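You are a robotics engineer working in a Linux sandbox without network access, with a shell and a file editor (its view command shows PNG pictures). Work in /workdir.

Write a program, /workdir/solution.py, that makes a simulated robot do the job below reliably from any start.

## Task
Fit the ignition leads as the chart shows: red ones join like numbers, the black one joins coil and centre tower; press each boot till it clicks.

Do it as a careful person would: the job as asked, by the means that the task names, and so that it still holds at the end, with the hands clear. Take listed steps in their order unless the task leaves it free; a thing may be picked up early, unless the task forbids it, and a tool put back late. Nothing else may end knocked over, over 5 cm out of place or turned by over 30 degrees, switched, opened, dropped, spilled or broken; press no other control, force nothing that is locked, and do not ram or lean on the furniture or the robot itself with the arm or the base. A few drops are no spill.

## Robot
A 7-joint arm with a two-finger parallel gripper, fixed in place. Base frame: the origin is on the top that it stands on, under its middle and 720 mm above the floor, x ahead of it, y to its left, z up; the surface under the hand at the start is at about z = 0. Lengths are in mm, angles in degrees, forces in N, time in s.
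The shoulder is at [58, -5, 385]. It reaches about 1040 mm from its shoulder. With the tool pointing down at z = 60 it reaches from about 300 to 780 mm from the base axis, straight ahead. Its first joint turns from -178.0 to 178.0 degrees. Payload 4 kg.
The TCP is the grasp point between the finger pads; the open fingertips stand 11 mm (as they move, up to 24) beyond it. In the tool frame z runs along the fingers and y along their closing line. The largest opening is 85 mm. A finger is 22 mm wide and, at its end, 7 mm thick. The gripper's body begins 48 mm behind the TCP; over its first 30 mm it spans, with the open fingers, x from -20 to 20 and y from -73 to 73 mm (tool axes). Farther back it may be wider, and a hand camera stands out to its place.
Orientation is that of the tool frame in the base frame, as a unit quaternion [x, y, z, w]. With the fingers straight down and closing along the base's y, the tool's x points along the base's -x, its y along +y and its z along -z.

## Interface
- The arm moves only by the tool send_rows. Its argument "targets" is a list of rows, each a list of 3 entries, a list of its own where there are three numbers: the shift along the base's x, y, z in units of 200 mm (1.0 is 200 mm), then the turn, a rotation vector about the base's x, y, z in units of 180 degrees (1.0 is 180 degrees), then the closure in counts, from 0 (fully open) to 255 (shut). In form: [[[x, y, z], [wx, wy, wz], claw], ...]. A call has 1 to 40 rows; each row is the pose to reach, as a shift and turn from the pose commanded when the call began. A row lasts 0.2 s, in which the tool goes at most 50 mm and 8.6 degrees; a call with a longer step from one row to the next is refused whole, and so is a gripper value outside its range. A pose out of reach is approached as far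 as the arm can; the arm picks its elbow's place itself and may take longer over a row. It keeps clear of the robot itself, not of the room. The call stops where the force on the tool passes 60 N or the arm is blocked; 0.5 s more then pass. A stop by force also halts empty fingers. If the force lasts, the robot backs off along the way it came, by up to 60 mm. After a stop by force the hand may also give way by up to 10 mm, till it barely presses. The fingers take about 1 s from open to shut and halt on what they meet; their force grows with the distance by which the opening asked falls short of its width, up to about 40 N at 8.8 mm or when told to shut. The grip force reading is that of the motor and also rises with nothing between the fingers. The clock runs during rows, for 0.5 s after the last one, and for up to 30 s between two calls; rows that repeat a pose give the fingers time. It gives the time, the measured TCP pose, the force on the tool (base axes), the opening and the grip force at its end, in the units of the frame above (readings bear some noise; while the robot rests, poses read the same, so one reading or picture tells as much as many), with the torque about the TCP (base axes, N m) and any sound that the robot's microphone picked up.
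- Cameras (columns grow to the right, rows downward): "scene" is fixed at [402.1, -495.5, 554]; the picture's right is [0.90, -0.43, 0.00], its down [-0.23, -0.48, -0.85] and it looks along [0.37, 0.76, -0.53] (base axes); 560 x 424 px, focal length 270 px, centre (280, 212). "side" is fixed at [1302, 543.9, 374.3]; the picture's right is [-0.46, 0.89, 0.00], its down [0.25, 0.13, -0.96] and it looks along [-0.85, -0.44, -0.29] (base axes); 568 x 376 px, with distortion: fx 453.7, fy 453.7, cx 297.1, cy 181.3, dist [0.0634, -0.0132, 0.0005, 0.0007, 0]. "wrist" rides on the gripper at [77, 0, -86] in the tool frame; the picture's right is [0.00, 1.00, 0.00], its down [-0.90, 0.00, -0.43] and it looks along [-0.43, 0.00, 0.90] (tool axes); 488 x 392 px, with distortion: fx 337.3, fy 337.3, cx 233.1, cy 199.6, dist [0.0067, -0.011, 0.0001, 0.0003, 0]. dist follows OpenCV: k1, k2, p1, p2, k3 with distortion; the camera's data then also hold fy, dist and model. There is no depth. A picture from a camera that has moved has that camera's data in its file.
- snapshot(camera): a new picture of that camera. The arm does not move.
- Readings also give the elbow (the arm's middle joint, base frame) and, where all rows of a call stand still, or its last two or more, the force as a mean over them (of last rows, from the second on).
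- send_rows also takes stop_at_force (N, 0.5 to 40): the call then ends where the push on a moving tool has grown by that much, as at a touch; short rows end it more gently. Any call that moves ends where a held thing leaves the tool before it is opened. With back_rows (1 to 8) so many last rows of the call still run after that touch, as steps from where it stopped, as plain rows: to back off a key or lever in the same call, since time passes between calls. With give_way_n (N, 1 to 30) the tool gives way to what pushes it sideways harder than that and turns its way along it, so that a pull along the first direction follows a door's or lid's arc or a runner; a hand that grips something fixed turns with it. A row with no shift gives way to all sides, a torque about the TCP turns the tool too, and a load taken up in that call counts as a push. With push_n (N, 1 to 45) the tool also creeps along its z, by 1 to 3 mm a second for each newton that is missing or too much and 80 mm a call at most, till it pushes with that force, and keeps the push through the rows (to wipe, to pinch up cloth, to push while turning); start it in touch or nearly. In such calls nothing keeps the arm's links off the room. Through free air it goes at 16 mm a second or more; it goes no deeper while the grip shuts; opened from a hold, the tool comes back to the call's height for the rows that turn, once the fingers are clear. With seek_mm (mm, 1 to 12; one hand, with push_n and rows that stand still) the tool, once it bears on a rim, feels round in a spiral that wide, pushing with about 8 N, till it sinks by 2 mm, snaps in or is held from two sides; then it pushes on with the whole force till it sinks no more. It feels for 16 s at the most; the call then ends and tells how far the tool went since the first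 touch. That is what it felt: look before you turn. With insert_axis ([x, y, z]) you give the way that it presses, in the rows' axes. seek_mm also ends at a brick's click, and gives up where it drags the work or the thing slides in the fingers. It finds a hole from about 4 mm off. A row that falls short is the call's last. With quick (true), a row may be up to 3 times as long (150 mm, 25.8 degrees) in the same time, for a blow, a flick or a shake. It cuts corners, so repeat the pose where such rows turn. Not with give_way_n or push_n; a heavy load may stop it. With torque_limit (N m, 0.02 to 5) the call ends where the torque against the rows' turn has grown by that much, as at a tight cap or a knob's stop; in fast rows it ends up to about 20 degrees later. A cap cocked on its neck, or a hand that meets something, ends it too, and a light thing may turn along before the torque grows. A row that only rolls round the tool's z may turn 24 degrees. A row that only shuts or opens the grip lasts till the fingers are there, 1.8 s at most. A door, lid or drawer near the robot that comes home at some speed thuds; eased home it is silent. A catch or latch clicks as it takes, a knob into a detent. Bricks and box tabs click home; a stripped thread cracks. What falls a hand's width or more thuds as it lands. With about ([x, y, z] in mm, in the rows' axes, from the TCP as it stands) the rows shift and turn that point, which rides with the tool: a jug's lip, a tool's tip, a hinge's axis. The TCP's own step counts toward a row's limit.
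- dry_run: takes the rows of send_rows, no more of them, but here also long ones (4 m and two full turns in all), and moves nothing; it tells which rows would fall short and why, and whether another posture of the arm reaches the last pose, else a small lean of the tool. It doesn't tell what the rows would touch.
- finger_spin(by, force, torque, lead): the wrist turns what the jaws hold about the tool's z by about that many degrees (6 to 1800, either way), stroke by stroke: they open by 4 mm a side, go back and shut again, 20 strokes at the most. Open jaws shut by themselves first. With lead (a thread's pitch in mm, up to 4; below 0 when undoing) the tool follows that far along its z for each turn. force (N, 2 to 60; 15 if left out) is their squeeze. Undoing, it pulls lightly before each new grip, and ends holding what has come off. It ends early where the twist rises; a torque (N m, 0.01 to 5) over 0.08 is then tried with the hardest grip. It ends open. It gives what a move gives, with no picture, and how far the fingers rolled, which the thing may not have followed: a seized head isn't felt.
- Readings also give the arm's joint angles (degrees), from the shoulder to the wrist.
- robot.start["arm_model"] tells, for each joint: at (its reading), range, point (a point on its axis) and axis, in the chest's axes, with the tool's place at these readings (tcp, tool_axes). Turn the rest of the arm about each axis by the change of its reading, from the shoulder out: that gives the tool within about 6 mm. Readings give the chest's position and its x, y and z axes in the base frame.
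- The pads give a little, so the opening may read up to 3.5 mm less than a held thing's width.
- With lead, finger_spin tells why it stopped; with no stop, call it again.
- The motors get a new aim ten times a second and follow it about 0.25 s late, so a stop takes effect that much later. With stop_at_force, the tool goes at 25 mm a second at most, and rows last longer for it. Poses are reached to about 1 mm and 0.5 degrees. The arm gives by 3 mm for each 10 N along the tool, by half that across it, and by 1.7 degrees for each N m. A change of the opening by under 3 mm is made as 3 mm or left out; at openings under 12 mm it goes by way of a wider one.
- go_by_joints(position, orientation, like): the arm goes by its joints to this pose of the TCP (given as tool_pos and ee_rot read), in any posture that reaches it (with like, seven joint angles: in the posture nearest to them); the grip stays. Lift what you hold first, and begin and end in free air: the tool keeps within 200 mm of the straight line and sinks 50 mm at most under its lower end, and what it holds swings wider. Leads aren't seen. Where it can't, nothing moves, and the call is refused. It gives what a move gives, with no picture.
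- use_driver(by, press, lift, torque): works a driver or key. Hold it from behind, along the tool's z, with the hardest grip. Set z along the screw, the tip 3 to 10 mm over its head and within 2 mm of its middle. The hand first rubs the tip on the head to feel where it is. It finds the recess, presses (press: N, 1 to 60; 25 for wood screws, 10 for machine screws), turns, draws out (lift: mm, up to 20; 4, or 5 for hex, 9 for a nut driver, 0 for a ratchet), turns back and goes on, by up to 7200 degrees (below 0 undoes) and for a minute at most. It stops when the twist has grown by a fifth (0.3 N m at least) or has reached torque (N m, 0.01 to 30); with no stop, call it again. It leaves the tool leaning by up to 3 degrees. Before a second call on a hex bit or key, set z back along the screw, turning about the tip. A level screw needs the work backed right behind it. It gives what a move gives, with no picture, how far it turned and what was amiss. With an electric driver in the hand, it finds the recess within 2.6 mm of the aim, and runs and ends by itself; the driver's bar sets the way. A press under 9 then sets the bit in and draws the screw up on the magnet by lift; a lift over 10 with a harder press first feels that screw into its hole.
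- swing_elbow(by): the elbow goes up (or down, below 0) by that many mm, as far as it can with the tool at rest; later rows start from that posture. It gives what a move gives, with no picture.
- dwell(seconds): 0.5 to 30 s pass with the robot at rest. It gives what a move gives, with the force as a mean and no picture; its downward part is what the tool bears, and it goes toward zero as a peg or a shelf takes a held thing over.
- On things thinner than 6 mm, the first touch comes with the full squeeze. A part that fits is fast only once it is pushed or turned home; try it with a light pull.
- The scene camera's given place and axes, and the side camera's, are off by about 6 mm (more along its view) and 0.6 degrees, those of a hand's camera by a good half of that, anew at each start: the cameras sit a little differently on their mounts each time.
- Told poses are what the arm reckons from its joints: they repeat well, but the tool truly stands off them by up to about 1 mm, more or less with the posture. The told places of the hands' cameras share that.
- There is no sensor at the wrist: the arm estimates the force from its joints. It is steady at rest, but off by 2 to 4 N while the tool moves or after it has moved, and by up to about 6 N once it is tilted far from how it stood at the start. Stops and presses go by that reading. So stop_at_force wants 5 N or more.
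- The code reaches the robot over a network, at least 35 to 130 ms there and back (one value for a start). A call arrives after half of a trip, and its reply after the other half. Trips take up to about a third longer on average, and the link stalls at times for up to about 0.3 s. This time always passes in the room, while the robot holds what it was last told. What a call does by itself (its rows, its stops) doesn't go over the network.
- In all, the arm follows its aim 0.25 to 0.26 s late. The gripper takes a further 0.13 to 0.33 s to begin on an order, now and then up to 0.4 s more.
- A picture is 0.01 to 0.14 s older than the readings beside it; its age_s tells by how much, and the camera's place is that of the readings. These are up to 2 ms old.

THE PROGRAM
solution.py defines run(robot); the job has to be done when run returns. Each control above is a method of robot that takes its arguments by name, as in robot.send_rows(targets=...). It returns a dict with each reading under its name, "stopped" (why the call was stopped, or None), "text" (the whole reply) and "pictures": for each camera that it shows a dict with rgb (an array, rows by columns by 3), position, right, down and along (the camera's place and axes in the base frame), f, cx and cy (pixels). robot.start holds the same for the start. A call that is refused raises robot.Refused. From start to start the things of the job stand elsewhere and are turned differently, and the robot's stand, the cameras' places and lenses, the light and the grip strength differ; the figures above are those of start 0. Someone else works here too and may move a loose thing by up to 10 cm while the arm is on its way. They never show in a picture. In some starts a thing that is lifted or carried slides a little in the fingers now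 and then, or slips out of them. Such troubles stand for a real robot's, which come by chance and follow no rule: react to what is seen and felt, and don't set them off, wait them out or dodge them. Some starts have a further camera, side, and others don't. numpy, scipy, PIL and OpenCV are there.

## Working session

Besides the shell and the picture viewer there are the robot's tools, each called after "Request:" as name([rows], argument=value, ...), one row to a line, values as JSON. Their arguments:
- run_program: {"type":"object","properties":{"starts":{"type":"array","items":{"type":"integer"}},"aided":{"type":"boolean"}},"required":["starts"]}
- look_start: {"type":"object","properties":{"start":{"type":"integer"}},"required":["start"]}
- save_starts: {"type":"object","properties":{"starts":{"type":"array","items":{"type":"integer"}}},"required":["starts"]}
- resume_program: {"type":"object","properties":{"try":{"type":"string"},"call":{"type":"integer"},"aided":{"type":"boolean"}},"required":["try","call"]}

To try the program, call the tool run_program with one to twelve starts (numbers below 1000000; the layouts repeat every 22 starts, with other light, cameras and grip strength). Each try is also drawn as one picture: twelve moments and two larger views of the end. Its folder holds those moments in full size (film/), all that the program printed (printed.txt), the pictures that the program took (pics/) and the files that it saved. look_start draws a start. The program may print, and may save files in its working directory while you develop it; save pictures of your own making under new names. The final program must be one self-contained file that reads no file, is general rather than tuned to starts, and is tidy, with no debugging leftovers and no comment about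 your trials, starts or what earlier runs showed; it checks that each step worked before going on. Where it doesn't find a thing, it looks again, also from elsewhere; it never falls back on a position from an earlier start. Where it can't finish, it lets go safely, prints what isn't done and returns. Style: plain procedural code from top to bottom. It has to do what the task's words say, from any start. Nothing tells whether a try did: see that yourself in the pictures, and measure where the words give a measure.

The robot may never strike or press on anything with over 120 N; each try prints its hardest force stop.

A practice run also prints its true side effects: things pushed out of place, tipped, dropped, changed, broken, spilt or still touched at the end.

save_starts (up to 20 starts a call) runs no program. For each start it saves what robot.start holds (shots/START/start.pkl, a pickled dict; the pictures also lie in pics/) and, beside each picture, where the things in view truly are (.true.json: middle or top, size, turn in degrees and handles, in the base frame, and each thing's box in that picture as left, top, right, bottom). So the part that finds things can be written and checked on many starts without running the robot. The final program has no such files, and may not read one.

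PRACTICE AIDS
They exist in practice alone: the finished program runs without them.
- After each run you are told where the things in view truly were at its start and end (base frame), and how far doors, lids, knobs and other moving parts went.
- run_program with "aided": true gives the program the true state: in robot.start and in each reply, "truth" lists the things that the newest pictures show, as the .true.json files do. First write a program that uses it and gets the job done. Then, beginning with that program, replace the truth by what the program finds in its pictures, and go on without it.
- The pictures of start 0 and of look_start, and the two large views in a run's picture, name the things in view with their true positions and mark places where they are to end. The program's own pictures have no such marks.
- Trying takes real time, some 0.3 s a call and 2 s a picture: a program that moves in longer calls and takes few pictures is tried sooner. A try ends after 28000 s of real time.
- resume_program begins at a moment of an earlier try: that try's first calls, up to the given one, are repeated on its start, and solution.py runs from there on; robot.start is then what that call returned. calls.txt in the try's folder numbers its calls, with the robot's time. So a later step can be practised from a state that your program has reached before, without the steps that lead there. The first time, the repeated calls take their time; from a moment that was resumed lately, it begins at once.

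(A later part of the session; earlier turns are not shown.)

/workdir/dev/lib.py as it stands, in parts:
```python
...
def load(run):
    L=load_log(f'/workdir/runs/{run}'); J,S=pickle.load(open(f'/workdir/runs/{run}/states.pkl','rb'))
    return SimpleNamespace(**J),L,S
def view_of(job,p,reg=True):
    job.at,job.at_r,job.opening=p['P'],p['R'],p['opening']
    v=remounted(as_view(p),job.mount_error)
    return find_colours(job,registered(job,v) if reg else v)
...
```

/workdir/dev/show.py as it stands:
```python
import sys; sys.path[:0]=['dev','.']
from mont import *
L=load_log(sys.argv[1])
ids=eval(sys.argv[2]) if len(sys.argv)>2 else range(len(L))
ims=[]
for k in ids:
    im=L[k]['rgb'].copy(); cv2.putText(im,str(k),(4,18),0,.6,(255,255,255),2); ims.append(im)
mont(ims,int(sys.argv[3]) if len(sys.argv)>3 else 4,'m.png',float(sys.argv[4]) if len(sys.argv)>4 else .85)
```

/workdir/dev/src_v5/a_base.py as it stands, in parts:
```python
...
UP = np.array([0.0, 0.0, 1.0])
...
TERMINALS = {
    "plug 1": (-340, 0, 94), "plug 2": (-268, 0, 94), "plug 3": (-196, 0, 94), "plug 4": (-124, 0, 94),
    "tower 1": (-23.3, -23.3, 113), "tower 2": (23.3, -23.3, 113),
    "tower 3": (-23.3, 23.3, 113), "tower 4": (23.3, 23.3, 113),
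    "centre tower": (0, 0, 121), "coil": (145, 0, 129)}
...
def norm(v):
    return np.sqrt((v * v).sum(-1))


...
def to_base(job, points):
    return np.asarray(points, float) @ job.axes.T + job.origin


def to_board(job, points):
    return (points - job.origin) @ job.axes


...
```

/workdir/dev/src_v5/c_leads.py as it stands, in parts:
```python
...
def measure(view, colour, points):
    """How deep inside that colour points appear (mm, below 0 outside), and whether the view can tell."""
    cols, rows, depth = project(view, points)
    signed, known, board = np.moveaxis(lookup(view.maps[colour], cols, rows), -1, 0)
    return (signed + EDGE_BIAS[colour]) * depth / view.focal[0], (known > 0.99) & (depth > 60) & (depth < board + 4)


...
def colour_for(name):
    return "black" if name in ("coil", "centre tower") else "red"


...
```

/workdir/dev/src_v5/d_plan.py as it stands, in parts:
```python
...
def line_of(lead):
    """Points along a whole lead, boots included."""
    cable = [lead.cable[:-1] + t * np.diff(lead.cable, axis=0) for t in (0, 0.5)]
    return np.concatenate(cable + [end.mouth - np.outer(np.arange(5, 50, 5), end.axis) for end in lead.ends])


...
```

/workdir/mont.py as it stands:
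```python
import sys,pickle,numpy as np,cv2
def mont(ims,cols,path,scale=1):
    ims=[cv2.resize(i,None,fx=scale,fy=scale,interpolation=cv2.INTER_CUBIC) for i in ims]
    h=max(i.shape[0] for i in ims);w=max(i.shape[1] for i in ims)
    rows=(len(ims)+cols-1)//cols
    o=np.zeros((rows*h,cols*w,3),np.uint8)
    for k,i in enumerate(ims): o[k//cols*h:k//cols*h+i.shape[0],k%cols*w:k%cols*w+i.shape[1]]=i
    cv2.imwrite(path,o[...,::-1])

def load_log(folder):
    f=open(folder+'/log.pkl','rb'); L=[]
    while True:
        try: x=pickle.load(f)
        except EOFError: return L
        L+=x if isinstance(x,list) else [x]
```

```bash
cd /workdir/dev; cat > t33.py <<'EOF'
from lib import *
import os,re
rows=[]
for d in sorted(glob.glob('/workdir/runs/0[12]*')):
    run=os.path.basename(d)
    if int(run[:3])<16 or not os.path.exists(d+'/states.pkl'): continue
    J,S=pickle.load(open(d+'/states.pkl','rb')); job=SimpleNamespace(**J)
    S=[s for s in S if s['kind']=='scene']
    for k,s in enumerate(S[:-1]):
        nxt=S[k+1]
        if len(nxt['fitted'])!=len(s['fitted'])+1: continue
        for a in s['leads']:
            if not a.ends[0].on or a.colour=='black': continue
            for b in s['leads']:
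                if b is a or b.ends[0].on: continue
                la,lb=line_of(a),line_of(b)
                g2=norm(la[:,None,:2]-lb[:,:2]); g3=norm(la[:,None]-lb)
                if g2.min()>6: continue
                g=np.where(g2<6,g3,999); i,j=np.unravel_index(g.argmin(),g.shape)
                if g.min()>30: continue
                near=lambda l,c: l[(norm(l-c)>10)&(norm(l-c)<35)]
                ends=np.array([e.mouth for l in nxt['leads'] if l.colour==b.colour for e in l.ends]+[(0,0,9999)])
                moved=max(norm(ends-e.mouth).min() for e in b.ends)
                pz=np.array([to_board(job,l.cable)[:,2].max() for l in nxt['leads'] if l.colour==b.colour and not l.ends[0].on]+[0]).max()
                rows.append((g.min(),"%s sc%d %s at %s gap %.0f tail z %.0f other z %.1f (%.1f) from tail end %.0f other end %.0f moved %.0f maxz %.0f"%(run,k,b.colour,to_board(job,lb[j])[:2].round(),g.min(),la[i,2],lb[j,2],np.median(near(lb,lb[j])[:,2]),norm(la[i]-a.ends[-1].mouth),min(norm(lb[j]-e.mouth) for e in b.ends),moved,pz)))
for r in sorted(rows): print(r[1])
EOF
python t33.py
```

```text
016_start20 sc33 red at [-250. -202.] gap 0 tail z 14 other z 14.1 (18.7) from tail end 64 other end 264 moved 183 maxz 12
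021_start144 sc11 red at [-188.  -59.] gap 1 tail z 142 other z 143.5 (143.4) from tail end 361 other end 182 moved 10022 maxz 0
019_start43 sc14 red at [  69. -139.] gap 2 tail z 29 other z 30.2 (24.3) from tail end 101 other end 180 moved 69 maxz 235
021_start166 sc3 red at [ 136. -183.] gap 2 tail z 10 other z 8.1 (9.5) from tail end 5 other end 25 moved 51 maxz 18
019_start56 sc2 red at [ 99. -90.] gap 2 tail z 16 other z 16.7 (19.7) from tail end 104 other end 60 moved 104 maxz 86
021_start153 sc5 red at [-192.    2.] gap 5 tail z 100 other z 102.1 (106.3) from tail end 388 other end 137 moved 58 maxz 152
021_start144 sc1 red at [  48. -122.] gap 5 tail z 9 other z 13.7 (16.6) from tail end 95 other end 120 moved 133 maxz 21
019_start56 sc2 red at [ 106. -187.] gap 6 tail z 8 other z 2.8 (0.7) from tail end 5 other end 117 moved 0 maxz 86
021_start166 sc5 red at [ 118. -142.] gap 8 tail z 10 other z 18.3 (18.8) from tail end 45 other end 55 moved 161 maxz 90
017_start21 sc4 red at [ 120. -137.] gap 10 tail z 33 other z 24.2 (20.3) from tail end 45 other end 129 moved 9 maxz 18
021_start144 sc3 red at [ 132. -180.] gap 11 tail z 16 other z 6.5 (3.9) from tail end 15 other end 90 moved 3 maxz 124
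018_start20 sc5 red at [-240. -200.] gap 11 tail z 25 other z 14.7 (4.3) from tail end 30 other end 275 moved 3 maxz 15
019_start29 sc1 red at [ 171. -241.] gap 11 tail z 19 other z 9.0 (2.8) from tail end 15 other end 145 moved 1 maxz 10
018_start20 sc13 red at [-316. -134.] gap 12 tail z 22 other z 11.0 (1.9) from tail end 25 other end 140 moved 2 maxz 9
016_start4 sc1 red at [ 164. -198.] gap 12 tail z 25 other z 14.5 (6.7) from tail end 30 other end 60 moved 0 maxz 11
016_start7 sc1 red at [ 173. -241.] gap 12 tail z 15 other z 4.2 (1.6) from tail end 10 other end 145 moved 3 maxz 9
020_start89 sc11 red at [  62. -165.] gap 12 tail z 19 other z 8.0 (5.1) from tail end 20 other end 89 moved 0 maxz 9
016_start6 sc7 red at [  58. -149.] gap 13 tail z 23 other z 10.3 (0.2) from tail end 25 other end 236 moved 47 maxz 28
021_start175 sc18 red at [  64. -178.] gap 13 tail z 16 other z 4.6 (2.7) from tail end 15 other end 199 moved 1 maxz 8
019_start26 sc7 red at [-331. -107.] gap 13 tail z 19 other z 7.0 (2.0) from tail end 20 other end 110 moved 0 maxz 9
020_start65 sc14 red at [  52. -173.] gap 13 tail z 16 other z 2.8 (2.4) from tail end 15 other end 209 moved 0 maxz 9
017_start5 sc3 red at [ 110. -193.] gap 14 tail z 19 other z 5.9 (1.9) from tail end 20 other end 140 moved 0 maxz 9
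021_start153 sc3 red at [ 166. -222.] gap 14 tail z 27 other z 14.5 (8.5) from tail end 35 other end 66 moved 1 maxz 15
019_start56 sc4 red at [ 111. -189.] gap 14 tail z 16 other z 3.5 (1.6) from tail end 15 other end 111 moved 0 maxz 88
017_start16 sc7 red at [  54. -134.] gap 15 tail z 32 other z 18.5 (8.5) from tail end 40 other end 61 moved 1 maxz 8
016_start11 sc7 red at [  53. -166.] gap 16 tail z 20 other z 4.6 (-0.0) from tail end 20 other end 222 moved 2 maxz 9
021_start158 sc1 red at [ 165. -197.] gap 16 tail z 25 other z 10.5 (6.6) from tail end 30 other end 60 moved 1 maxz 10
021_start161 sc1 red at [ 173. -241.] gap 16 tail z 17 other z 1.7 (3.5) from tail end 10 other end 145 moved 2 maxz 10
019_start56 sc2 black at [100. -77.] gap 17 tail z 16 other z -0.4 (3.3) from tail end 115 other end 105 moved 2 maxz 17
016_start15 sc3 red at [ 114. -160.] gap 17 tail z 20 other z 4.2 (2.5) from tail end 20 other end 125 moved 0 maxz 9
017_start14 sc8 red at [  47. -154.] gap 19 tail z 30 other z 11.4 (1.7) from tail end 35 other end 209 moved 0 maxz 8
016_start1 sc3 red at [  99. -189.] gap 20 tail z 25 other z 6.4 (1.7) from tail end 30 other end 184 moved 0 maxz 8
016_start19 sc3 red at [  77. -204.] gap 20 tail z 29 other z 8.6 (1.4) from tail end 35 other end 149 moved 4 maxz 59
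016_start7 sc3 red at [ 132. -127.] gap 21 tail z 29 other z 8.5 (8.5) from tail end 35 other end 5 moved 3 maxz 10
016_start19 sc3 red at [  77. -204.] gap 21 tail z 29 other z 7.6 (2.2) from tail end 35 other end 155 moved 0 maxz 59
020_start84 sc5 black at [127. -89.] gap 22 tail z 35 other z 13.8 (6.9) from tail end 45 other end 66 moved 1 maxz 8
019_start26 sc1 red at [ 160. -197.] gap 23 tail z 32 other z 9.3 (6.1) from tail end 40 other end 65 moved 0 maxz 11
017_start0 sc3 black at [ 128. -118.] gap 23 tail z 33 other z 9.9 (6.1) from tail end 40 other end 70 moved 0 maxz 7
021_start166 sc5 black at [ 55. -78.] gap 24 tail z 40 other z 17.0 (8.3) from tail end 138 other end 149 moved 0 maxz 17
017_start5 sc1 red at [ 144. -218.] gap 24 tail z 32 other z 8.5 (8.5) from tail end 40 other end 5 moved 2 maxz 8
016_start0 sc3 black at [ 128. -117.] gap 25 tail z 33 other z 8.9 (6.3) from tail end 40 other end 70 moved 0 maxz 8
021_start155 sc4 red at [ 114. -150.] gap 25 tail z 33 other z 8.5 (7.6) from tail end 40 other end 40 moved 0 maxz 10
019_start67 sc3 red at [ 114. -150.] gap 28 tail z 36 other z 8.5 (7.5) from tail end 45 other end 40 moved 0 maxz 9
019_start40 sc3 black at [121. -97.] gap 29 tail z 44 other z 15.6 (6.3) from tail end 55 other end 72 moved 22 maxz 8
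```

```bash
cd /workdir/dev; cat t10.py; grep -n "look_closely\| take " ../runs/021_start153/dev.txt ../runs/021_start175/dev.txt ../runs/019_start43/dev.txt | grep -B1 "w 2[01]\|w 18.9\|w 19" | cut -c1-200; cd ..; python dev/show.py runs/021_start153 "[11,12,13,41,42,43,44,46]" 4 0.9
```

```text
from lib import *
for run,ks in eval(sys.argv[1]):
    job,L,S=load(run); print(run); SS=[x for x in S if x['kind']=='scene']; job.arm.limits[1,0]=-25; job.misses=dict.fromkeys(PAIRS,0)
    for k in ks:
        if k>=len(SS): break
        V=views_of(job,L,SS[k]); sc=read_scene(job,V); t=time.process_time()
        plan,_=plan_next(job,sc,next_pair(job))
        print('  %d %.1fs %s'%(k,time.process_time()-t,plan and show(job,plan)))
        if plan and len(sys.argv)>2: breakdown(job,sc,plan)
../runs/021_start153/dev.txt:9:  57.4 look_closely [pic 13, cpu 0.5] True score 0.73 moved [ 0.1 -1.6  0. ] open 30 err [ 0.7  0.8 -0.5] tilt 90 true 89
../runs/021_start153/dev.txt:10:  66.5 take [pic 13, cpu 0.0] False w 21.2 miss [ 0.2 -1.   0.5] held [ 9.5  0.  33.1] 44.8
--
../runs/021_start153/dev.txt:51: 278.1 look_closely [pic 43, cpu 0.4] True score 0.72 moved [-0.  -1.5  0. ] open 30 err [ 0.7  0.8 -0.5] tilt 90 true 89
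../runs/021_start153/dev.txt:52: 286.9 take [pic 43, cpu 0.0] True w 18.9 miss [-0.3 -0.  -0.3] held [10.5 -0.  33.9] 44.9
--
../runs/021_start175/dev.txt:9:  56.4 look_closely [pic 13, cpu 0.5] True score 0.71 moved [ 0.5 -0.4  0. ] open 30 err [ 0.6  0.4 -0.5] tilt 90 true 89
../runs/021_start175/dev.txt:10:  65.4 take [pic 13, cpu 0.0] False w 21.3 miss [-0.4  0.1  0.3] held [ 9.8 -0.  33.3] 45.0
--
../runs/021_start175/dev.txt:40: 223.4 look_closely [pic 36, cpu 0.4] True score 0.68 moved [ 0.7 -0.4  0. ] open 30 err [ 1.1  0.6 -0.5] tilt 90 true 88
../runs/021_start175/dev.txt:41: 232.3 take [pic 36, cpu 0.0] False w 19.9 miss [ 0.   0.2 -0.4] held [ 9.4 -0.  34. ] 45.0
../runs/021_start175/dev.txt:49: 268.2 look_closely [pic 43, cpu 0.4] True score 0.69 moved [ 0.3 -0.1 -0.3] open 30 err [ 0.5  0.3 -0.5] tilt 90 true 89
../runs/021_start175/dev.txt:50: 277.1 take [pic 43, cpu 0.0] False w 20.3 miss [ 0.  -0.  -0.5] held [16.9  0.  29.1] 24.9
--
../runs/019_start43/dev.txt:9:  56.2 look_closely [pic 13, cpu 0.4] True score 0.71 moved [ 1.7  0.1 -0. ] open 30 err [-0.   2.2 -0.5] tilt 90 true 89
../runs/019_start43/dev.txt:12:  65.0 take [pic 13, cpu 0.0] False w 20.9 miss [ 1.3 -0.4 -3.9] held 0.0 0.0
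../runs/019_start43/dev.txt:21: 105.9 look_closely [pic 20, cpu 0.3] True score 0.73 moved [1.7 0.4 0. ] open 26 err [ 0.2  2.3 -0.5] tilt 90 true 89
../runs/019_start43/dev.txt:25: 116.2 take [pic 20, cpu 0.0] False w 20.9 miss [ 5.6  0.6 -9.2] held 0.0 0.0
--
../runs/019_start43/dev.txt:62: 293.3 look_closely [pic 46, cpu 0.4] True score 0.89 moved [ 0.8 -1.4  0.4] open 23 err [0.  1.5 0.5] tilt 90 true 90
../runs/019_start43/dev.txt:66: 304.0 take [pic 46, cpu 0.0] False w 20.9 miss [ 5.6  1.4 -6. ] held [10.1 -0.  33.3] 44.6
../runs/019_start43/dev.txt:80: 353.9 look_closely [pic 55, cpu 0.3] True score 0.68 moved [ 1.4  0.2 -0. ] open 30 err [-0.7  1.8  0.5] tilt 90 true 90
../runs/019_start43/dev.txt:84: 362.9 take [pic 55, cpu 0.0] False w 20.2 miss [ 2.8 -0.4 -4.1] held [10.1 -0.  33.3] 44.6
../runs/019_start43/dev.txt:98: 418.9 look_closely [pic 65, cpu 0.4] True score 0.82 moved [ 0.5 -0.1  0.1] open 30 err [0.5 1.4 0.5] tilt 90 true 90
../runs/019_start43/dev.txt:102: 427.9 take [pic 65, cpu 0.0] False w 20.5 miss [ 5.4  5.1 -6.5] held [10.1 -0.  33.3] 44.6
```

View /workdir/m.png

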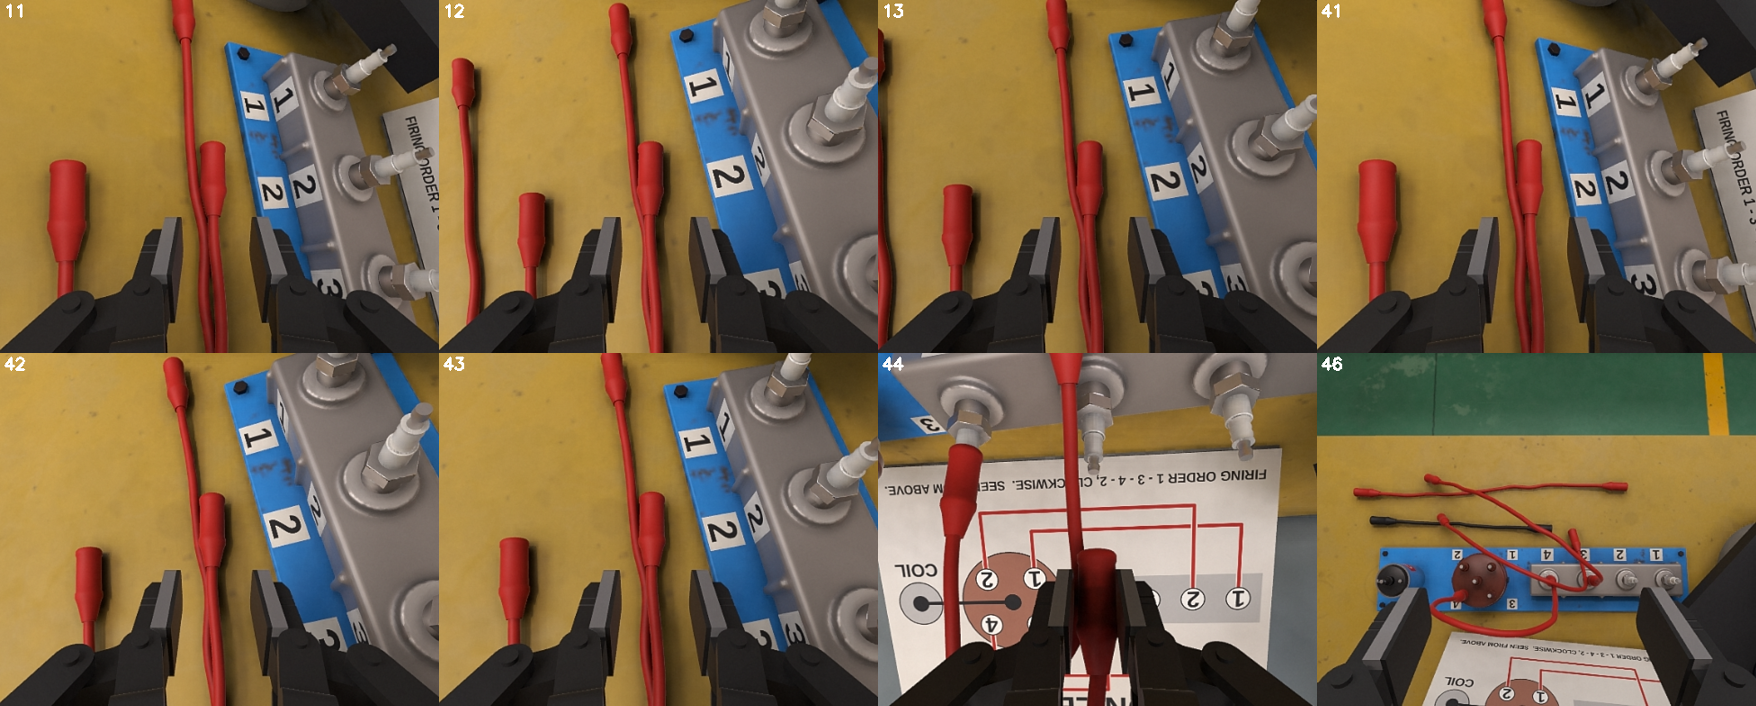

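```bash
cd /workdir/dev; export OMP_NUM_THREADS=1 OPENBLAS_NUM_THREADS=1; cat > t34.py <<'EOF'
from lib import *
import os,collections
def counts(job,views,name):
    points = to_base(job, TERMINALS[name]) + np.outer((5, 10, 15), UP)
    out=[]
    for view in views:
        (red, known), (black, _) = measure(view, "red", points), measure(view, "black", points)
        own = red if colour_for(name) == "red" else black
        out.append(((known & (np.maximum(red, black) < -3)).sum(), (known & (own > 3)).sum()))
    return np.array(out)
H=collections.defaultdict(collections.Counter)
for d in sorted(glob.glob('/workdir/runs/021*'))[int(sys.argv[1])::2]:
    run=os.path.basename(d); job,L,S=load(run)
    sets=[s['ids'] for s in S if s['kind']=='scene' and s['n']==4][1::2]+[list(range(len(L)-3,len(L)))]
    for ids in sets:
        V=[view_of(job,L[k]) for k in ids]
        T={(t['name'],tuple(t['centre'])) for k in ids for t in (L[k]['truth'] or []) if 'boot' in t['name']}
        C=np.array([c for _,c in T])
        for name in TERMINALS:
            on=norm(C-to_base(job,TERMINALS[name])-6*UP).min()<6
            c=counts(job,V,name)
            key=(name.split()[0],bool(on),len(ids))
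            H[key][(int(c[:,0].sum()),int(c[:,1].sum()))]+=1
            if on and c[:,0].sum()>0 or not on and c[:,0].sum()<3: print(run,ids,name,on,c.tolist())
for k in sorted(H): print(k,sorted(H[k].items()))
EOF
(python t34.py 0 > /tmp/a0 &) ; python t34.py 1 > /tmp/a1; sleep 8; cat /tmp/a0 /tmp/a1 | cut -c1-330
```

```text
021_start140 [31, 32, 33, 34] coil False [[0, 0], [0, 0], [0, 0], [0, 0]]
021_start145 [15, 16, 17, 18] coil False [[0, 0], [0, 0], [0, 0], [0, 0]]
021_start145 [33, 34, 35, 36] coil False [[0, 0], [0, 0], [0, 0], [0, 0]]
021_start145 [48, 49, 50, 51] plug 2 False [[0, 0], [1, 0], [0, 0], [0, 0]]
021_start145 [48, 49, 50, 51] coil False [[0, 0], [0, 0], [0, 0], [0, 0]]
021_start145 [63, 64, 65, 66] plug 2 False [[0, 0], [1, 0], [0, 0], [0, 0]]
021_start150 [15, 16, 17, 18] coil False [[0, 0], [0, 0], [0, 0], [0, 0]]
021_start150 [29, 30, 31, 32] coil False [[0, 0], [0, 0], [0, 0], [0, 0]]
021_start150 [44, 45, 46, 47] coil False [[0, 0], [0, 0], [1, 0], [0, 0]]
021_start153 [14, 15, 16, 17] plug 1 False [[2, 0], [0, 0], [0, 0], [0, 0]]
021_start153 [14, 15, 16, 17] plug 2 False [[0, 0], [0, 0], [0, 0], [0, 0]]
021_start153 [29, 30, 31, 32] plug 1 False [[2, 0], [0, 0], [0, 0], [0, 0]]
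021_start153 [29, 30, 31, 32] plug 2 False [[0, 0], [2, 0], [0, 0], [0, 0]]
021_start153 [45, 46, 47, 48] plug 1 False [[2, 0], [0, 0], [0, 0], [0, 0]]
021_start153 [45, 46, 47, 48] plug 2 False [[0, 0], [0, 0], [0, 0], [0, 0]]
021_start153 [63, 64, 65, 66] plug 1 False [[2, 0], [0, 0], [0, 0], [0, 0]]
021_start153 [63, 64, 65, 66] plug 2 False [[0, 0], [0, 0], [0, 0], [0, 0]]
021_start153 [79, 80, 81, 82] plug 1 False [[2, 0], [0, 0], [0, 0], [0, 0]]
021_start153 [181, 182, 183, 184] plug 4 False [[0, 0], [0, 0], [0, 0], [0, 0]]
021_start153 [200, 201, 202] plug 4 False [[0, 0], [0, 0], [0, 0]]
021_start158 [15, 16, 17, 18] coil False [[0, 1], [0, 0], [2, 0], [0, 0]]
021_start158 [31, 32, 33, 34] coil False [[0, 1], [0, 0], [1, 0], [0, 0]]
021_start158 [45, 46, 47, 48] coil False [[0, 1], [0, 0], [2, 0], [0, 0]]
021_start158 [61, 62, 63, 64] coil False [[0, 1], [0, 0], [2, 0], [0, 0]]
021_start166 [15, 16, 17, 18] coil False [[0, 1], [0, 0], [0, 0], [0, 0]]
021_start166 [31, 32, 33, 34] coil False [[0, 1], [0, 0], [0, 0], [0, 0]]
021_start166 [48, 49, 50, 51] coil False [[0, 1], [0, 0], [0, 0], [0, 0]]
021_start166 [62, 63, 64, 65] coil False [[0, 0], [0, 0], [0, 0], [0, 0]]
021_start166 [76, 77, 78, 79] coil False [[0, 0], [0, 0], [0, 0], [0, 0]]
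021_start166 [94, 95, 96, 97] tower 2 False [[0, 0], [1, 0], [0, 0], [1, 0]]
('centre', False, 4) [((4, 0), 2), ((5, 0), 3), ((6, 0), 3), ((7, 0), 3), ((8, 0), 2), ((9, 0), 4), ((10, 0), 1)]
('centre', True, 3) [((0, 6), 6)]
('centre', True, 4) [((0, 3), 3), ((0, 4), 1), ((0, 5), 1), ((0, 6), 6), ((0, 9), 9), ((0, 12), 4)]
('coil', False, 4) [((0, 0), 8), ((0, 1), 3), ((1, 0), 1), ((1, 1), 1), ((2, 1), 3), ((3, 0), 6)]
('coil', True, 3) [((0, 3), 3), ((0, 4), 1), ((0, 6), 2)]
('coil', True, 4) [((0, 0), 3), ((0, 1), 1), ((0, 3), 6), ((0, 4), 2), ((0, 5), 3), ((0, 6), 3), ((0, 7), 1), ((0, 8), 1)]
('plug', False, 3) [((0, 0), 1)]
('plug', False, 4) [((0, 0), 4), ((1, 0), 2), ((2, 0), 6), ((3, 0), 12), ((4, 0), 2), ((5, 0), 3), ((6, 0), 24), ((7, 0), 1), ((8, 0), 5), ((9, 0), 11), ((12, 0), 1)]
('plug', True, 3) [((0, 6), 11), ((0, 7), 1), ((0, 9), 11)]
('plug', True, 4) [((0, 3), 14), ((0, 5), 3), ((0, 6), 5), ((0, 7), 1), ((0, 9), 35), ((0, 12), 39)]
('tower', False, 4) [((2, 0), 1), ((3, 0), 1), ((4, 0), 5), ((5, 0), 6), ((5, 1), 1), ((6, 0), 15), ((7, 0), 16), ((8, 0), 4), ((8, 1), 1), ((9, 0), 22), ((9, 1), 1), ((10, 0), 7), ((11, 0), 5), ((12, 0), 5)]
('tower', True, 3) [((0, 3), 1), ((0, 6), 14), ((0, 7), 1), ((0, 9), 8)]
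('tower', True, 4) [((0, 3), 1), ((0, 5), 1), ((0, 6), 9), ((0, 7), 4), ((0, 8), 2), ((0, 9), 39), ((0, 10), 4), ((0, 11), 3), ((0, 12), 15)]
021_start144 [15, 16, 17, 18] coil False [[0, 1], [0, 0], [0, 0], [0, 0]]
021_start144 [30, 31, 32, 33] coil False [[0, 1], [0, 0], [0, 0], [0, 0]]
021_start144 [46, 47, 48, 49] coil False [[0, 1], [0, 0], [0, 0], [0, 0]]
021_start149 [15, 16, 17, 18] coil False [[0, 0], [0, 0], [2, 0], [0, 0]]
021_start149 [30, 31, 32, 33] coil False [[0, 0], [0, 0], [0, 0], [0, 0]]
021_start149 [45, 46, 47, 48] coil False [[0, 0], [0, 0], [2, 0], [0, 0]]
021_start152 [14, 15, 16, 17] plug 2 False [[0, 0], [0, 0], [1, 0], [0, 0]]
021_start152 [14, 15, 16, 17] coil False [[0, 1], [0, 0], [0, 0], [0, 0]]
021_start152 [30, 31, 32, 33] coil False [[0, 1], [0, 0], [0, 0], [0, 0]]
021_start152 [45, 46, 47, 48] coil False [[0, 1], [0, 0], [0, 0], [0, 0]]
021_start152 [60, 61, 62, 63] plug 2 False [[0, 0], [0, 0], [0, 0], [0, 0]]
021_start155 [14, 15, 16, 17] coil False [[0, 1], [0, 0], [0, 0], [0, 0]]
021_start155 [29, 30, 31, 32] coil False [[0, 1], [0, 0], [0, 0], [0, 0]]
021_start155 [45, 46, 47, 48] coil False [[0, 1], [0, 0], [0, 0], [0, 0]]
021_start155 [59, 60, 61, 62] coil False [[0, 0], [0, 0], [0, 0], [0, 0]]
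021_start161 [15, 16, 17, 18] coil False [[0, 0], [0, 0], [0, 0], [0, 0]]
021_start161 [31, 32, 33, 34] coil False [[0, 0], [0, 0], [1, 0], [0, 0]]
021_start161 [46, 47, 48, 49] coil False [[0, 0], [0, 0], [0, 0], [0, 0]]
021_start175 [14, 15, 16, 17] plug 1 False [[2, 0], [0, 0], [0, 0], [0, 0]]
021_start175 [14, 15, 16, 17] plug 2 False [[0, 0], [0, 0], [0, 0], [0, 0]]
021_start175 [30, 31, 32, 33] plug 1 False [[2, 0], [0, 0], [0, 0], [0, 0]]
021_start175 [30, 31, 32, 33] coil False [[0, 0], [0, 0], [0, 0], [0, 0]]
021_start175 [44, 45, 46, 47] plug 1 False [[2, 0], [0, 0], [0, 0], [0, 0]]
021_start175 [64, 65, 66, 67] plug 1 False [[2, 0], [0, 0], [0, 0], [0, 0]]
021_start175 [64, 65, 66, 67] coil False [[0, 0], [0, 0], [0, 0], [0, 0]]
021_start175 [82, 83, 84, 85] plug 1 False [[2, 0], [0, 0], [0, 0], [0, 0]]
021_start175 [82, 83, 84, 85] plug 2 False [[0, 0], [0, 0], [0, 0], [0, 0]]
021_start175 [100, 101, 102, 103] plug 1 False [[2, 0], [0, 0], [0, 0], [0, 0]]
021_start175 [100, 101, 102, 103] plug 2 False [[0, 0], [0, 0], [1, 0], [0, 0]]
021_start175 [116, 117, 118, 119] plug 1 False [[2, 0], [0, 0], [0, 0], [0, 0]]
('centre', False, 4) [((5, 0), 2), ((6, 0), 1), ((7, 0), 5), ((8, 0), 2), ((9, 0), 7)]
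('centre', True, 3) [((0, 3), 1), ((0, 6), 5)]
('centre', True, 4) [((0, 3), 2), ((0, 4), 1), ((0, 6), 7), ((0, 9), 10)]
('coil', False, 4) [((0, 0), 6), ((0, 1), 9), ((1, 0), 1), ((2, 0), 2), ((3, 0), 4)]
('coil', True, 3) [((0, 3), 5), ((0, 5), 1)]
('coil', True, 4) [((0, 0), 2), ((0, 1), 1), ((0, 3), 10), ((0, 4), 1), ((0, 5), 1)]
('plug', False, 4) [((0, 0), 3), ((1, 0), 2), ((2, 0), 7), ((3, 0), 23), ((4, 0), 3), ((5, 0), 3), ((6, 0), 22), ((8, 0), 1), ((9, 0), 5), ((12, 0), 1)]
('plug', True, 3) [((0, 4), 1), ((0, 6), 10), ((0, 7), 2), ((0, 8), 1), ((0, 9), 10)]
('plug', True, 4) [((0, 3), 11), ((0, 4), 1), ((0, 5), 1), ((0, 6), 6), ((0, 8), 1), ((0, 9), 26), ((0, 10), 2), ((0, 11), 2), ((0, 12), 28)]
('tower', False, 4) [((3, 0), 2), ((4, 0), 2), ((5, 0), 1), ((6, 0), 11), ((7, 0), 8), ((8, 0), 3), ((9, 0), 31), ((9, 1), 1), ((9, 2), 1), ((10, 0), 10), ((11, 0), 6), ((12, 0), 6)]
('tower', True, 3) [((0, 6), 15), ((0, 7), 2), ((0, 9), 7)]
('tower', True, 4) [((0, 3), 1), ((0, 6), 2), ((0, 7), 1), ((0, 8), 6), ((0, 9), 44), ((0, 10), 1), ((0, 11), 2), ((0, 12), 9)]
```

```bash
cd /workdir/dev; cat > t35.py <<'EOF'
from lib import *
import os,re
rows=[]
for d in sorted(glob.glob('/workdir/runs/0[12]*')):
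    run=os.path.basename(d)
    if int(run[:3])<16 or not os.path.exists(d+'/states.pkl'): continue
    J,S=pickle.load(open(d+'/states.pkl','rb')); job=SimpleNamespace(**J)
    S=[s for s in S if s['kind']=='scene']
    parts=open(d+'/dev.txt').read().split(' read_scene ')[1:]
    for s,t in zip(S,parts):
        m=re.search(r'plan_fit .*? mouth \[(.*?)\] (slant \d+ roll -?\d+).* grasp (\S+) cost (\S+)',t); w=re.search(r' take .*\] (True|False) w (\S+)',t)
        if not m or not w: continue
        mouth=to_base(job,[float(x) for x in m.group(1).split()])
        lead,boot=min([(l,e) for l in s['leads'] for e in l.ends],key=lambda x:norm(x[1].mouth-mouth))
        others=np.concatenate([line_of(l) for l in s['leads'] if l is not lead]+[[(9999,0,0)]])
        g=cKDTree(others).query(boot.mouth-np.outer(np.arange(0,45,5),boot.axis))[0]
        if g.min()<18 or w.group(1)=='False' or float(w.group(2))>18.3: rows.append((np.median(g),"%s %s %s %s gaps %s %s w %s cost %s%s"%(run,boot.colour,lead.ends[0].on,m.group(2),g.round().astype(int),w.group(1),w.group(2),m.group(4),' aside'*('draw_aside' in t))))
for r in sorted(rows): print("%.1f"%r[0],r[1])
EOF
python t35.py | cut -c1-170 | head -90
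```

```text
2.9 021_start166 red plug 4 slant 35 roll -33 gaps [ 2  2  2  2  3  4  7 12 17] True w 17.7 cost 24.5
4.2 021_start175 red plug 3 slant 35 roll -12 gaps [4 4 4 4 5 5 5 4 4] False w 6.1 cost 23.3
4.3 019_start43 red plug 3 slant 45 roll -12 gaps [5 5 4 4 4 4 4 4 4] False w 13.0 cost 22.4
6.6 020_start78 black None slant 35 roll 0 gaps [10  9  7  7  7  6  6  6  6] False w 20.4 cost 16.5 aside
7.5 017_start18 black None slant 25 roll 12 gaps [8 8 7 7 8 9 8 7 7] False w 20.4 cost 34.9 aside
8.3 021_start175 red None slant 45 roll -0 gaps [12 11 10  9  8  8  7  7  6] False w 19.9 cost -1.2
9.5 021_start153 red None slant 45 roll -0 gaps [14 12 11 10 10  8  7  6  5] False w 21.2 cost 2.1
9.8 021_start175 red None slant 45 roll -0 gaps [14 12 11 11 10  9  8  8  7] False w 21.3 cost 0.8
10.4 021_start140 red None slant 45 roll 12 gaps [14 12 11 11 10 10 10 10 10] True w 17.7 cost 12.1
10.9 017_start21 red None slant 45 roll -0 gaps [13 12 12 11 11 10 10 10 10] False w 19.9 cost 4.0
10.9 021_start153 red None slant 45 roll -0 gaps [14 12 12 12 11 10 10  9  9] True w 18.9 cost -0.5
11.3 018_start20 red tower 2 slant 45 roll 20 gaps [11 10 11 11 11 12 15 18 22] True w 18.0 cost 1.7
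11.5 021_start175 red None slant 25 roll -0 gaps [14 13 13 12 12 11 11 10 10] False w 20.3 cost 14.2
11.8 021_start175 red plug 3 slant 45 roll -12 gaps [18 16 15 13 12 10  9  8  8] False w 30.4 cost 38.8
11.8 017_start21 red plug 3 slant 35 roll -29 gaps [20 17 15 14 12 11 10 10 10] True w 18.0 cost 16.7
12.1 019_start43 red None slant 45 roll 11 gaps [ 8 10 11 12 12 12 13 14 15] False w 20.9 cost -1.0 aside
12.3 016_start12 red None slant 45 roll -24 gaps [19 16 14 13 12 11 11 10 11] True w 16.9 cost 21.9
12.4 019_start24 red None slant 25 roll 12 gaps [18 16 14 13 12 11 10  9  8] True w 17.5 cost 11.6
12.5 016_start6 red plug 2 slant 45 roll 0 gaps [12 12 12 12 11 13 16 20 24] True w 17.6 cost 3.2
12.5 019_start43 red None slant 45 roll 12 gaps [10 11 11 12 13 13 14 15 16] False w 20.5 cost 13.0 aside
12.8 019_start34 red None slant 45 roll -24 gaps [15 14 13 13 13 13 12 11 11] True w 17.6 cost 21.1
12.9 020_start89 red plug 2 slant 45 roll -19 gaps [13 11 10 11 12 15 18 22 26] True w 17.5 cost 1.0
12.9 020_start65 red plug 2 slant 45 roll 0 gaps [13 12 12 12 13 14 16 20 24] True w 17.1 cost 1.0
13.1 019_start26 red tower 2 slant 45 roll 19 gaps [12 11 11 12 13 15 19 23 26] True w 18.1 cost 1.2
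13.2 021_start144 red plug 3 slant 45 roll -19 gaps [12 11 10 11 13 16 19 22 26] True w 17.3 cost 11.6
13.8 019_start43 red None slant 35 roll 12 gaps [12 13 13 13 14 15 15 16 17] False w 20.9 cost 14.0 aside
13.8 021_start153 red plug 4 slant 45 roll -20 gaps [18 16 14 13 13 12 12 14 17] True w 18.0 cost 23.8
13.9 019_start29 red plug 4 slant 45 roll -10 gaps [14 12 10 10 11 14 18 22 27] True w 17.6 cost 11.2
14.2 016_start2 red None slant 55 roll 0 gaps [22 20 18 16 14 12 11  9  7] True w 17.1 cost 21.6
14.4 016_start4 red plug 4 slant 45 roll -44 gaps [21 19 17 14 13 12 12 14 18] True w 17.9 cost 19.4
14.8 018_start20 red tower 4 slant 45 roll 19 gaps [15 19 18 15 12 10 11 14 17] True w 18.0 cost 0.5
14.9 016_start11 red plug 2 slant 55 roll 0 gaps [13 12 13 14 15 17 20 24 28] True w 17.6 cost 5.4
15.3 021_start175 red plug 2 slant 45 roll -19 gaps [12 10 10 13 15 19 22 26 30] True w 17.7 cost 2.7
15.6 017_start5 red plug 3 slant 45 roll -9 gaps [16 14 13 13 14 16 20 24 28] True w 17.5 cost 8.2
15.8 017_start16 red plug 2 slant 45 roll -27 gaps [20 18 17 16 16 15 13 13 15] True w 17.1 cost 9.5
15.8 016_start0 red plug 3 slant 45 roll -27 gaps [16 14 14 14 15 17 19 22 25] True w 17.9 cost 13.3
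16.0 019_start56 red plug 3 slant 55 roll -18 gaps [13 12 13 14 16 19 22 26 30] True w 17.5 cost 17.3
16.4 019_start56 red plug 4 slant 25 roll -0 gaps [ 8  6  8 12 16 21 26 31 36] True w 16.5 cost 62.0
16.4 021_start158 red plug 4 slant 35 roll -28 gaps [21 18 16 15 14 15 16 18 22] True w 17.1 cost 16.6
16.5 017_start14 red plug 2 slant 45 roll -18 gaps [18 18 16 16 15 15 16 19 22] True w 18.0 cost 1.0
16.5 017_start0 red plug 3 slant 55 roll -34 gaps [17 14 13 14 15 17 19 21 23] True w 17.7 cost 11.9
16.9 016_start15 red plug 3 slant 35 roll -17 gaps [14 14 14 15 17 20 24 28 32] True w 17.9 cost 12.8
17.1 016_start7 red plug 4 slant 45 roll -10 gaps [13 12 12 14 17 21 24 29 33] True w 16.3 cost 9.8
17.3 016_start6 red plug 3 slant 55 roll -27 gaps [ 7  9 10 13 17 22 26 30 32] True w 16.8 cost 16.0
18.1 016_start19 red plug 3 slant 55 roll -10 gaps [23 20 17 16 17 17 18 20 23] True w 17.7 cost 9.7
18.3 021_start161 red plug 4 slant 45 roll -10 gaps [15 14 15 16 18 21 25 28 32] True w 17.6 cost 9.6
18.7 017_start21 red plug 2 slant 45 roll -19 gaps [21 20 19 18 17 16 17 19 22] True w 18.0 cost 1.4
18.8 016_start15 black None slant 45 roll 12 gaps [15 16 17 18 19 20 21 22 22] True w 17.6 cost 14.2
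19.0 020_start84 red plug 3 slant 55 roll -43 gaps [22 20 18 17 18 19 19 19 20] True w 18.2 cost 24.7
19.3 019_start43 black centre tower slant 45 roll 16 gaps [30 28 24 21 19 17 15 14 12] True w 18.0 cost 11.2
19.4 021_start155 red plug 3 slant 55 roll -42 gaps [21 19 18 17 18 19 20 22 25] True w 17.6 cost 16.7
19.5 016_start1 red plug 3 slant 45 roll -36 gaps [23 20 18 18 18 18 20 22 25] True w 16.8 cost 14.5
20.1 017_start21 red plug 4 slant 45 roll -36 gaps [23 22 21 21 20 19 18 17 18] True w 16.8 cost 7.9
20.3 020_start65 red plug 3 slant 45 roll -42 gaps [ 5  9 12 16 20 24 28 32 36] False w 20.1 cost 8.7 aside
20.6 020_start84 black None slant 25 roll 12 gaps [27 25 24 22 21 19 17 16 14] False w 30.7 cost 28.7
20.7 017_start18 black None slant 35 roll -37 gaps [38 33 29 25 21 18 15 15 15] False w 30.4 cost 25.4
21.0 021_start144 red plug 4 slant 45 roll -12 gaps [ 9 11 14 17 21 24 28 31 34] True w 18.1 cost 34.5
22.6 019_start37 red plug 4 slant 55 roll 12 gaps [ 8 10 14 19 23 27 31 35 39] True w 17.3 cost 36.6
23.4 016_start15 red tower 2 slant 35 roll 19 gaps [10 12 16 19 23 27 30 33 36] True w 17.9 cost 10.8
24.1 017_start14 red plug 4 slant 45 roll -17 gaps [12 15 18 21 24 28 32 37 41] True w 18.4 cost 12.7
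25.4 021_start166 red plug 3 slant 35 roll -12 gaps [41 37 33 29 25 22 18 14 11] True w 16.8 cost 37.8
25.6 016_start11 red plug 3 slant 35 roll -19 gaps [10 14 18 22 26 30 34 38 41] True w 16.8 cost 15.8
26.9 019_start43 red None slant 45 roll -0 gaps [31 30 29 28 27 26 25 23 23] False w 20.9 cost -1.7 aside
27.3 017_start14 red plug 3 slant 45 roll -27 gaps [15 18 21 25 29 28 27 28 29] True w 17.7 cost 14.4
27.5 017_start3 red None slant 35 roll 0 gaps [45 41 36 32 27 23 20 17 16] True w 17.1 cost 7.5
28.1 019_start43 red None slant 35 roll -0 gaps [31 30 30 29 28 27 26 26 25] False w 20.2 cost 10.7 aside
29.1 017_start21 red None slant 45 roll -0 gaps [33 32 31 30 29 28 27 25 25] False w 20.4 cost 5.3 aside
29.9 017_start8 red plug 3 slant 45 roll -18 gaps [18 21 23 27 30 34 37 41 45] True w 18.0 cost 15.5
30.4 017_start9 red plug 4 slant 35 roll -30 gaps [18 20 23 27 30 34 34 33 33] False w 0.0 cost 24.1
30.8 019_start34 red plug 3 slant 35 roll -34 gaps [17 20 23 27 31 35 39 43 47] False w 0.0 cost 15.8
30.9 021_start144 red None slant 35 roll 0 gaps [47 43 39 35 31 27 23 19 16] True w 16.7 cost 18.7
30.9 019_start24 red plug 3 slant 45 roll -19 gaps [37 35 34 32 31 30 30 30 31] True w 18.5 cost 11.7
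32.7 019_start34 red plug 3 slant 55 roll -26 gaps [16 20 24 28 33 37 41 46 51] True w 18.1 cost 14.5
34.5 019_start62 black None slant 15 roll 0 gaps [31 32 33 34 35 35 36 37 38] False w 20.9 cost 11.1 aside
34.5 017_start18 black None slant 15 roll 0 gaps [31 32 33 34 35 35 36 37 38] False w 20.8 cost 35.4 aside
35.4 020_start65 red None slant 45 roll -0 gaps [48 44 41 38 35 33 30 27 24] False w 20.5 cost 15.0 aside
35.4 021_start150 black None slant 15 roll 0 gaps [32 33 34 35 35 36 37 37 38] False w 20.7 cost 11.4 aside
35.7 016_start12 black None slant 35 roll -24 gaps [55 50 45 41 36 31 26 22 18] True w 17.9 cost 7.2
35.9 016_start2 red None slant 45 roll 0 gaps [36 36 36 36 36 36 36 36 37] False w 20.7 cost 3.6 aside
38.7 020_start78 red plug 3 slant 55 roll -33 gaps [48 45 43 40 39 38 37 38 39] False w 20.4 cost 51.1 aside
120.7 019_start34 black None slant 25 roll 24 gaps [123 122 122 121 121 120 120 120 120] False w 30.0 cost 42.1
145.8 017_start21 black centre tower slant 25 roll 35 gaps [131 135 138 142 146 150 153 157 161] False w 7.2 cost 8.5
167.5 016_start10 black centre tower slant 35 roll 35 gaps [153 157 160 164 167 171 175 179 182] False w 8.8 cost 8.2
181.3 019_start67 black centre tower slant 45 roll 37 gaps [171 173 176 179 181 184 187 190 193] False w 6.8 cost 4.3
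188.3 021_start155 black centre tower slant 45 roll 42 gaps [179 181 183 186 188 191 194 196 199] False w 14.0 cost 9.3
203.7 021_start145 black centre tower slant 45 roll 30 gaps [194 196 199 201 204 206 209 212 215] False w 10.4 cost 4.0
9562.9 021_start153 red plug 1 slant 35 roll 0 gaps [9548 9551 9555 9559 9563 9567 9571 9574 9578] False w 33.2 cost 16.8
```

```bash
cd /workdir/dev; export OMP_NUM_THREADS=1 OPENBLAS_NUM_THREADS=1; sed -i 's/< -3)).sum()/< -0.5)).sum()/; s/if on and c\[:,0\].sum()>0 or not on and c\[:,0\].sum()<3/if on and c[:,0].sum()>0 or not on and c[:,0].sum()<3 and name!="coil"/' t34.py; (python t34.py 0 > /tmp/a0 &) ; python t34.py 1 > /tmp/a1; sleep 8; cat /tmp/a0 /tmp/a1 | cut -c1-230; cat ed.py
grep -h -A6 "read_scene" ../runs/021*/dev.txt ../runs/019*/dev.txt | grep -E "^ +(red|black) " | awk '{c=$2; k=(c<0?"neg":c<50?"<50":c<100?"<100":c<150?"<150":c<250?"<250":"big"); n[$1" "k]++} END{for(k in n) print k,n[k]}' | sort
```

```text
021_start145 [48, 49, 50, 51] plug 2 False [[0, 0], [1, 0], [1, 0], [0, 0]]
021_start153 [14, 15, 16, 17] plug 1 False [[2, 0], [0, 0], [0, 0], [0, 0]]
021_start153 [29, 30, 31, 32] plug 1 False [[2, 0], [0, 0], [0, 0], [0, 0]]
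021_start153 [45, 46, 47, 48] plug 1 False [[2, 0], [0, 0], [0, 0], [0, 0]]
021_start153 [45, 46, 47, 48] plug 2 False [[0, 0], [0, 0], [1, 0], [0, 0]]
021_start153 [63, 64, 65, 66] plug 1 False [[2, 0], [0, 0], [0, 0], [0, 0]]
021_start153 [63, 64, 65, 66] plug 2 False [[0, 0], [0, 0], [1, 0], [0, 0]]
021_start153 [79, 80, 81, 82] plug 1 False [[2, 0], [0, 0], [0, 0], [0, 0]]
021_start153 [97, 98, 99, 100] tower 3 True [[0, 3], [3, 0], [0, 0], [0, 3]]
021_start153 [181, 182, 183, 184] tower 2 True [[0, 3], [2, 0], [0, 3], [0, 0]]
021_start153 [200, 201, 202] plug 4 False [[0, 0], [0, 0], [0, 0]]
('centre', False, 4) [((7, 0), 3), ((8, 0), 3), ((9, 0), 9), ((10, 0), 1), ((11, 0), 1), ((12, 0), 1)]
('centre', True, 3) [((0, 6), 6)]
('centre', True, 4) [((0, 3), 3), ((0, 4), 1), ((0, 5), 1), ((0, 6), 6), ((0, 9), 9), ((0, 12), 4)]
('coil', False, 4) [((0, 0), 8), ((0, 1), 3), ((1, 0), 1), ((1, 1), 1), ((2, 1), 3), ((3, 0), 6)]
('coil', True, 3) [((0, 3), 3), ((0, 4), 1), ((0, 6), 2)]
('coil', True, 4) [((0, 0), 3), ((0, 1), 1), ((0, 3), 6), ((0, 4), 2), ((0, 5), 3), ((0, 6), 3), ((0, 7), 1), ((0, 8), 1)]
('plug', False, 3) [((0, 0), 1)]
('plug', False, 4) [((1, 0), 2), ((2, 0), 6), ((3, 0), 11), ((4, 0), 1), ((5, 0), 2), ((6, 0), 23), ((7, 0), 2), ((8, 0), 5), ((9, 0), 18), ((12, 0), 1)]
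('plug', True, 3) [((0, 6), 11), ((0, 7), 1), ((0, 9), 11)]
('plug', True, 4) [((0, 3), 14), ((0, 5), 3), ((0, 6), 5), ((0, 7), 1), ((0, 9), 35), ((0, 12), 39)]
('tower', False, 4) [((6, 0), 1), ((7, 0), 8), ((8, 0), 7), ((8, 1), 1), ((9, 0), 39), ((10, 0), 5), ((10, 1), 2), ((11, 0), 7), ((12, 0), 20)]
('tower', True, 3) [((0, 3), 1), ((0, 6), 14), ((0, 7), 1), ((0, 9), 8)]
('tower', True, 4) [((0, 3), 1), ((0, 5), 1), ((0, 6), 7), ((0, 7), 4), ((0, 8), 2), ((0, 9), 39), ((0, 10), 4), ((0, 11), 3), ((0, 12), 15), ((2, 6), 1), ((3, 6), 1)]
021_start152 [45, 46, 47, 48] tower 3 True [[0, 0], [2, 0], [0, 0], [0, 3]]
021_start152 [60, 61, 62, 63] tower 3 True [[0, 2], [1, 0], [0, 3], [0, 3]]
('centre', False, 4) [((7, 0), 2), ((8, 0), 4), ((9, 0), 11)]
('centre', True, 3) [((0, 3), 1), ((0, 6), 5)]
('centre', True, 4) [((0, 3), 2), ((0, 4), 1), ((0, 6), 7), ((0, 9), 10)]
('coil', False, 4) [((0, 0), 5), ((0, 1), 8), ((1, 0), 2), ((1, 1), 1), ((3, 0), 6)]
('coil', True, 3) [((0, 3), 5), ((0, 5), 1)]
('coil', True, 4) [((0, 0), 2), ((0, 1), 1), ((0, 3), 10), ((0, 4), 1), ((0, 5), 1)]
('plug', False, 4) [((3, 0), 35), ((4, 0), 2), ((5, 0), 1), ((6, 0), 21), ((9, 0), 9), ((10, 0), 1), ((12, 0), 1)]
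('plug', True, 3) [((0, 4), 1), ((0, 6), 10), ((0, 7), 2), ((0, 8), 1), ((0, 9), 10)]
('plug', True, 4) [((0, 3), 11), ((0, 4), 1), ((0, 5), 1), ((0, 6), 6), ((0, 8), 1), ((0, 9), 26), ((0, 10), 2), ((0, 11), 2), ((0, 12), 28)]
('tower', False, 4) [((5, 0), 1), ((7, 0), 4), ((8, 0), 5), ((9, 0), 37), ((9, 1), 1), ((9, 2), 1), ((10, 0), 8), ((11, 0), 5), ((12, 0), 20)]
('tower', True, 3) [((0, 6), 15), ((0, 7), 2), ((0, 9), 7)]
('tower', True, 4) [((0, 6), 2), ((0, 7), 1), ((0, 8), 5), ((0, 9), 44), ((0, 10), 1), ((0, 11), 2), ((0, 12), 9), ((1, 8), 1), ((2, 3), 1)]
def sub(f,a,b):
    s=open(f).read(); assert s.count(a)==1,(f,a,s.count(a)); open(f,'w').write(s.replace(a,b))
def between(f,a,b,new):
    s=open(f).read(); i=s.index(a); j=s.index(b,i) if b else len(s); open(f,'w').write(s[:i]+new+s[j:])
A,B,C,D,E,H=['/workdir/'+x for x in ('src/a_base.py','src/b_board.py','src/c_leads.py','src/d_plan.py','src/e_work.py','dev/hook.py')]
black <100 43
black <150 10
black <250 8
black <50 96
black big 9
black neg 40
red <100 25
red <150 11
red <250 11
red <50 356
red big 15
red neg 412
```

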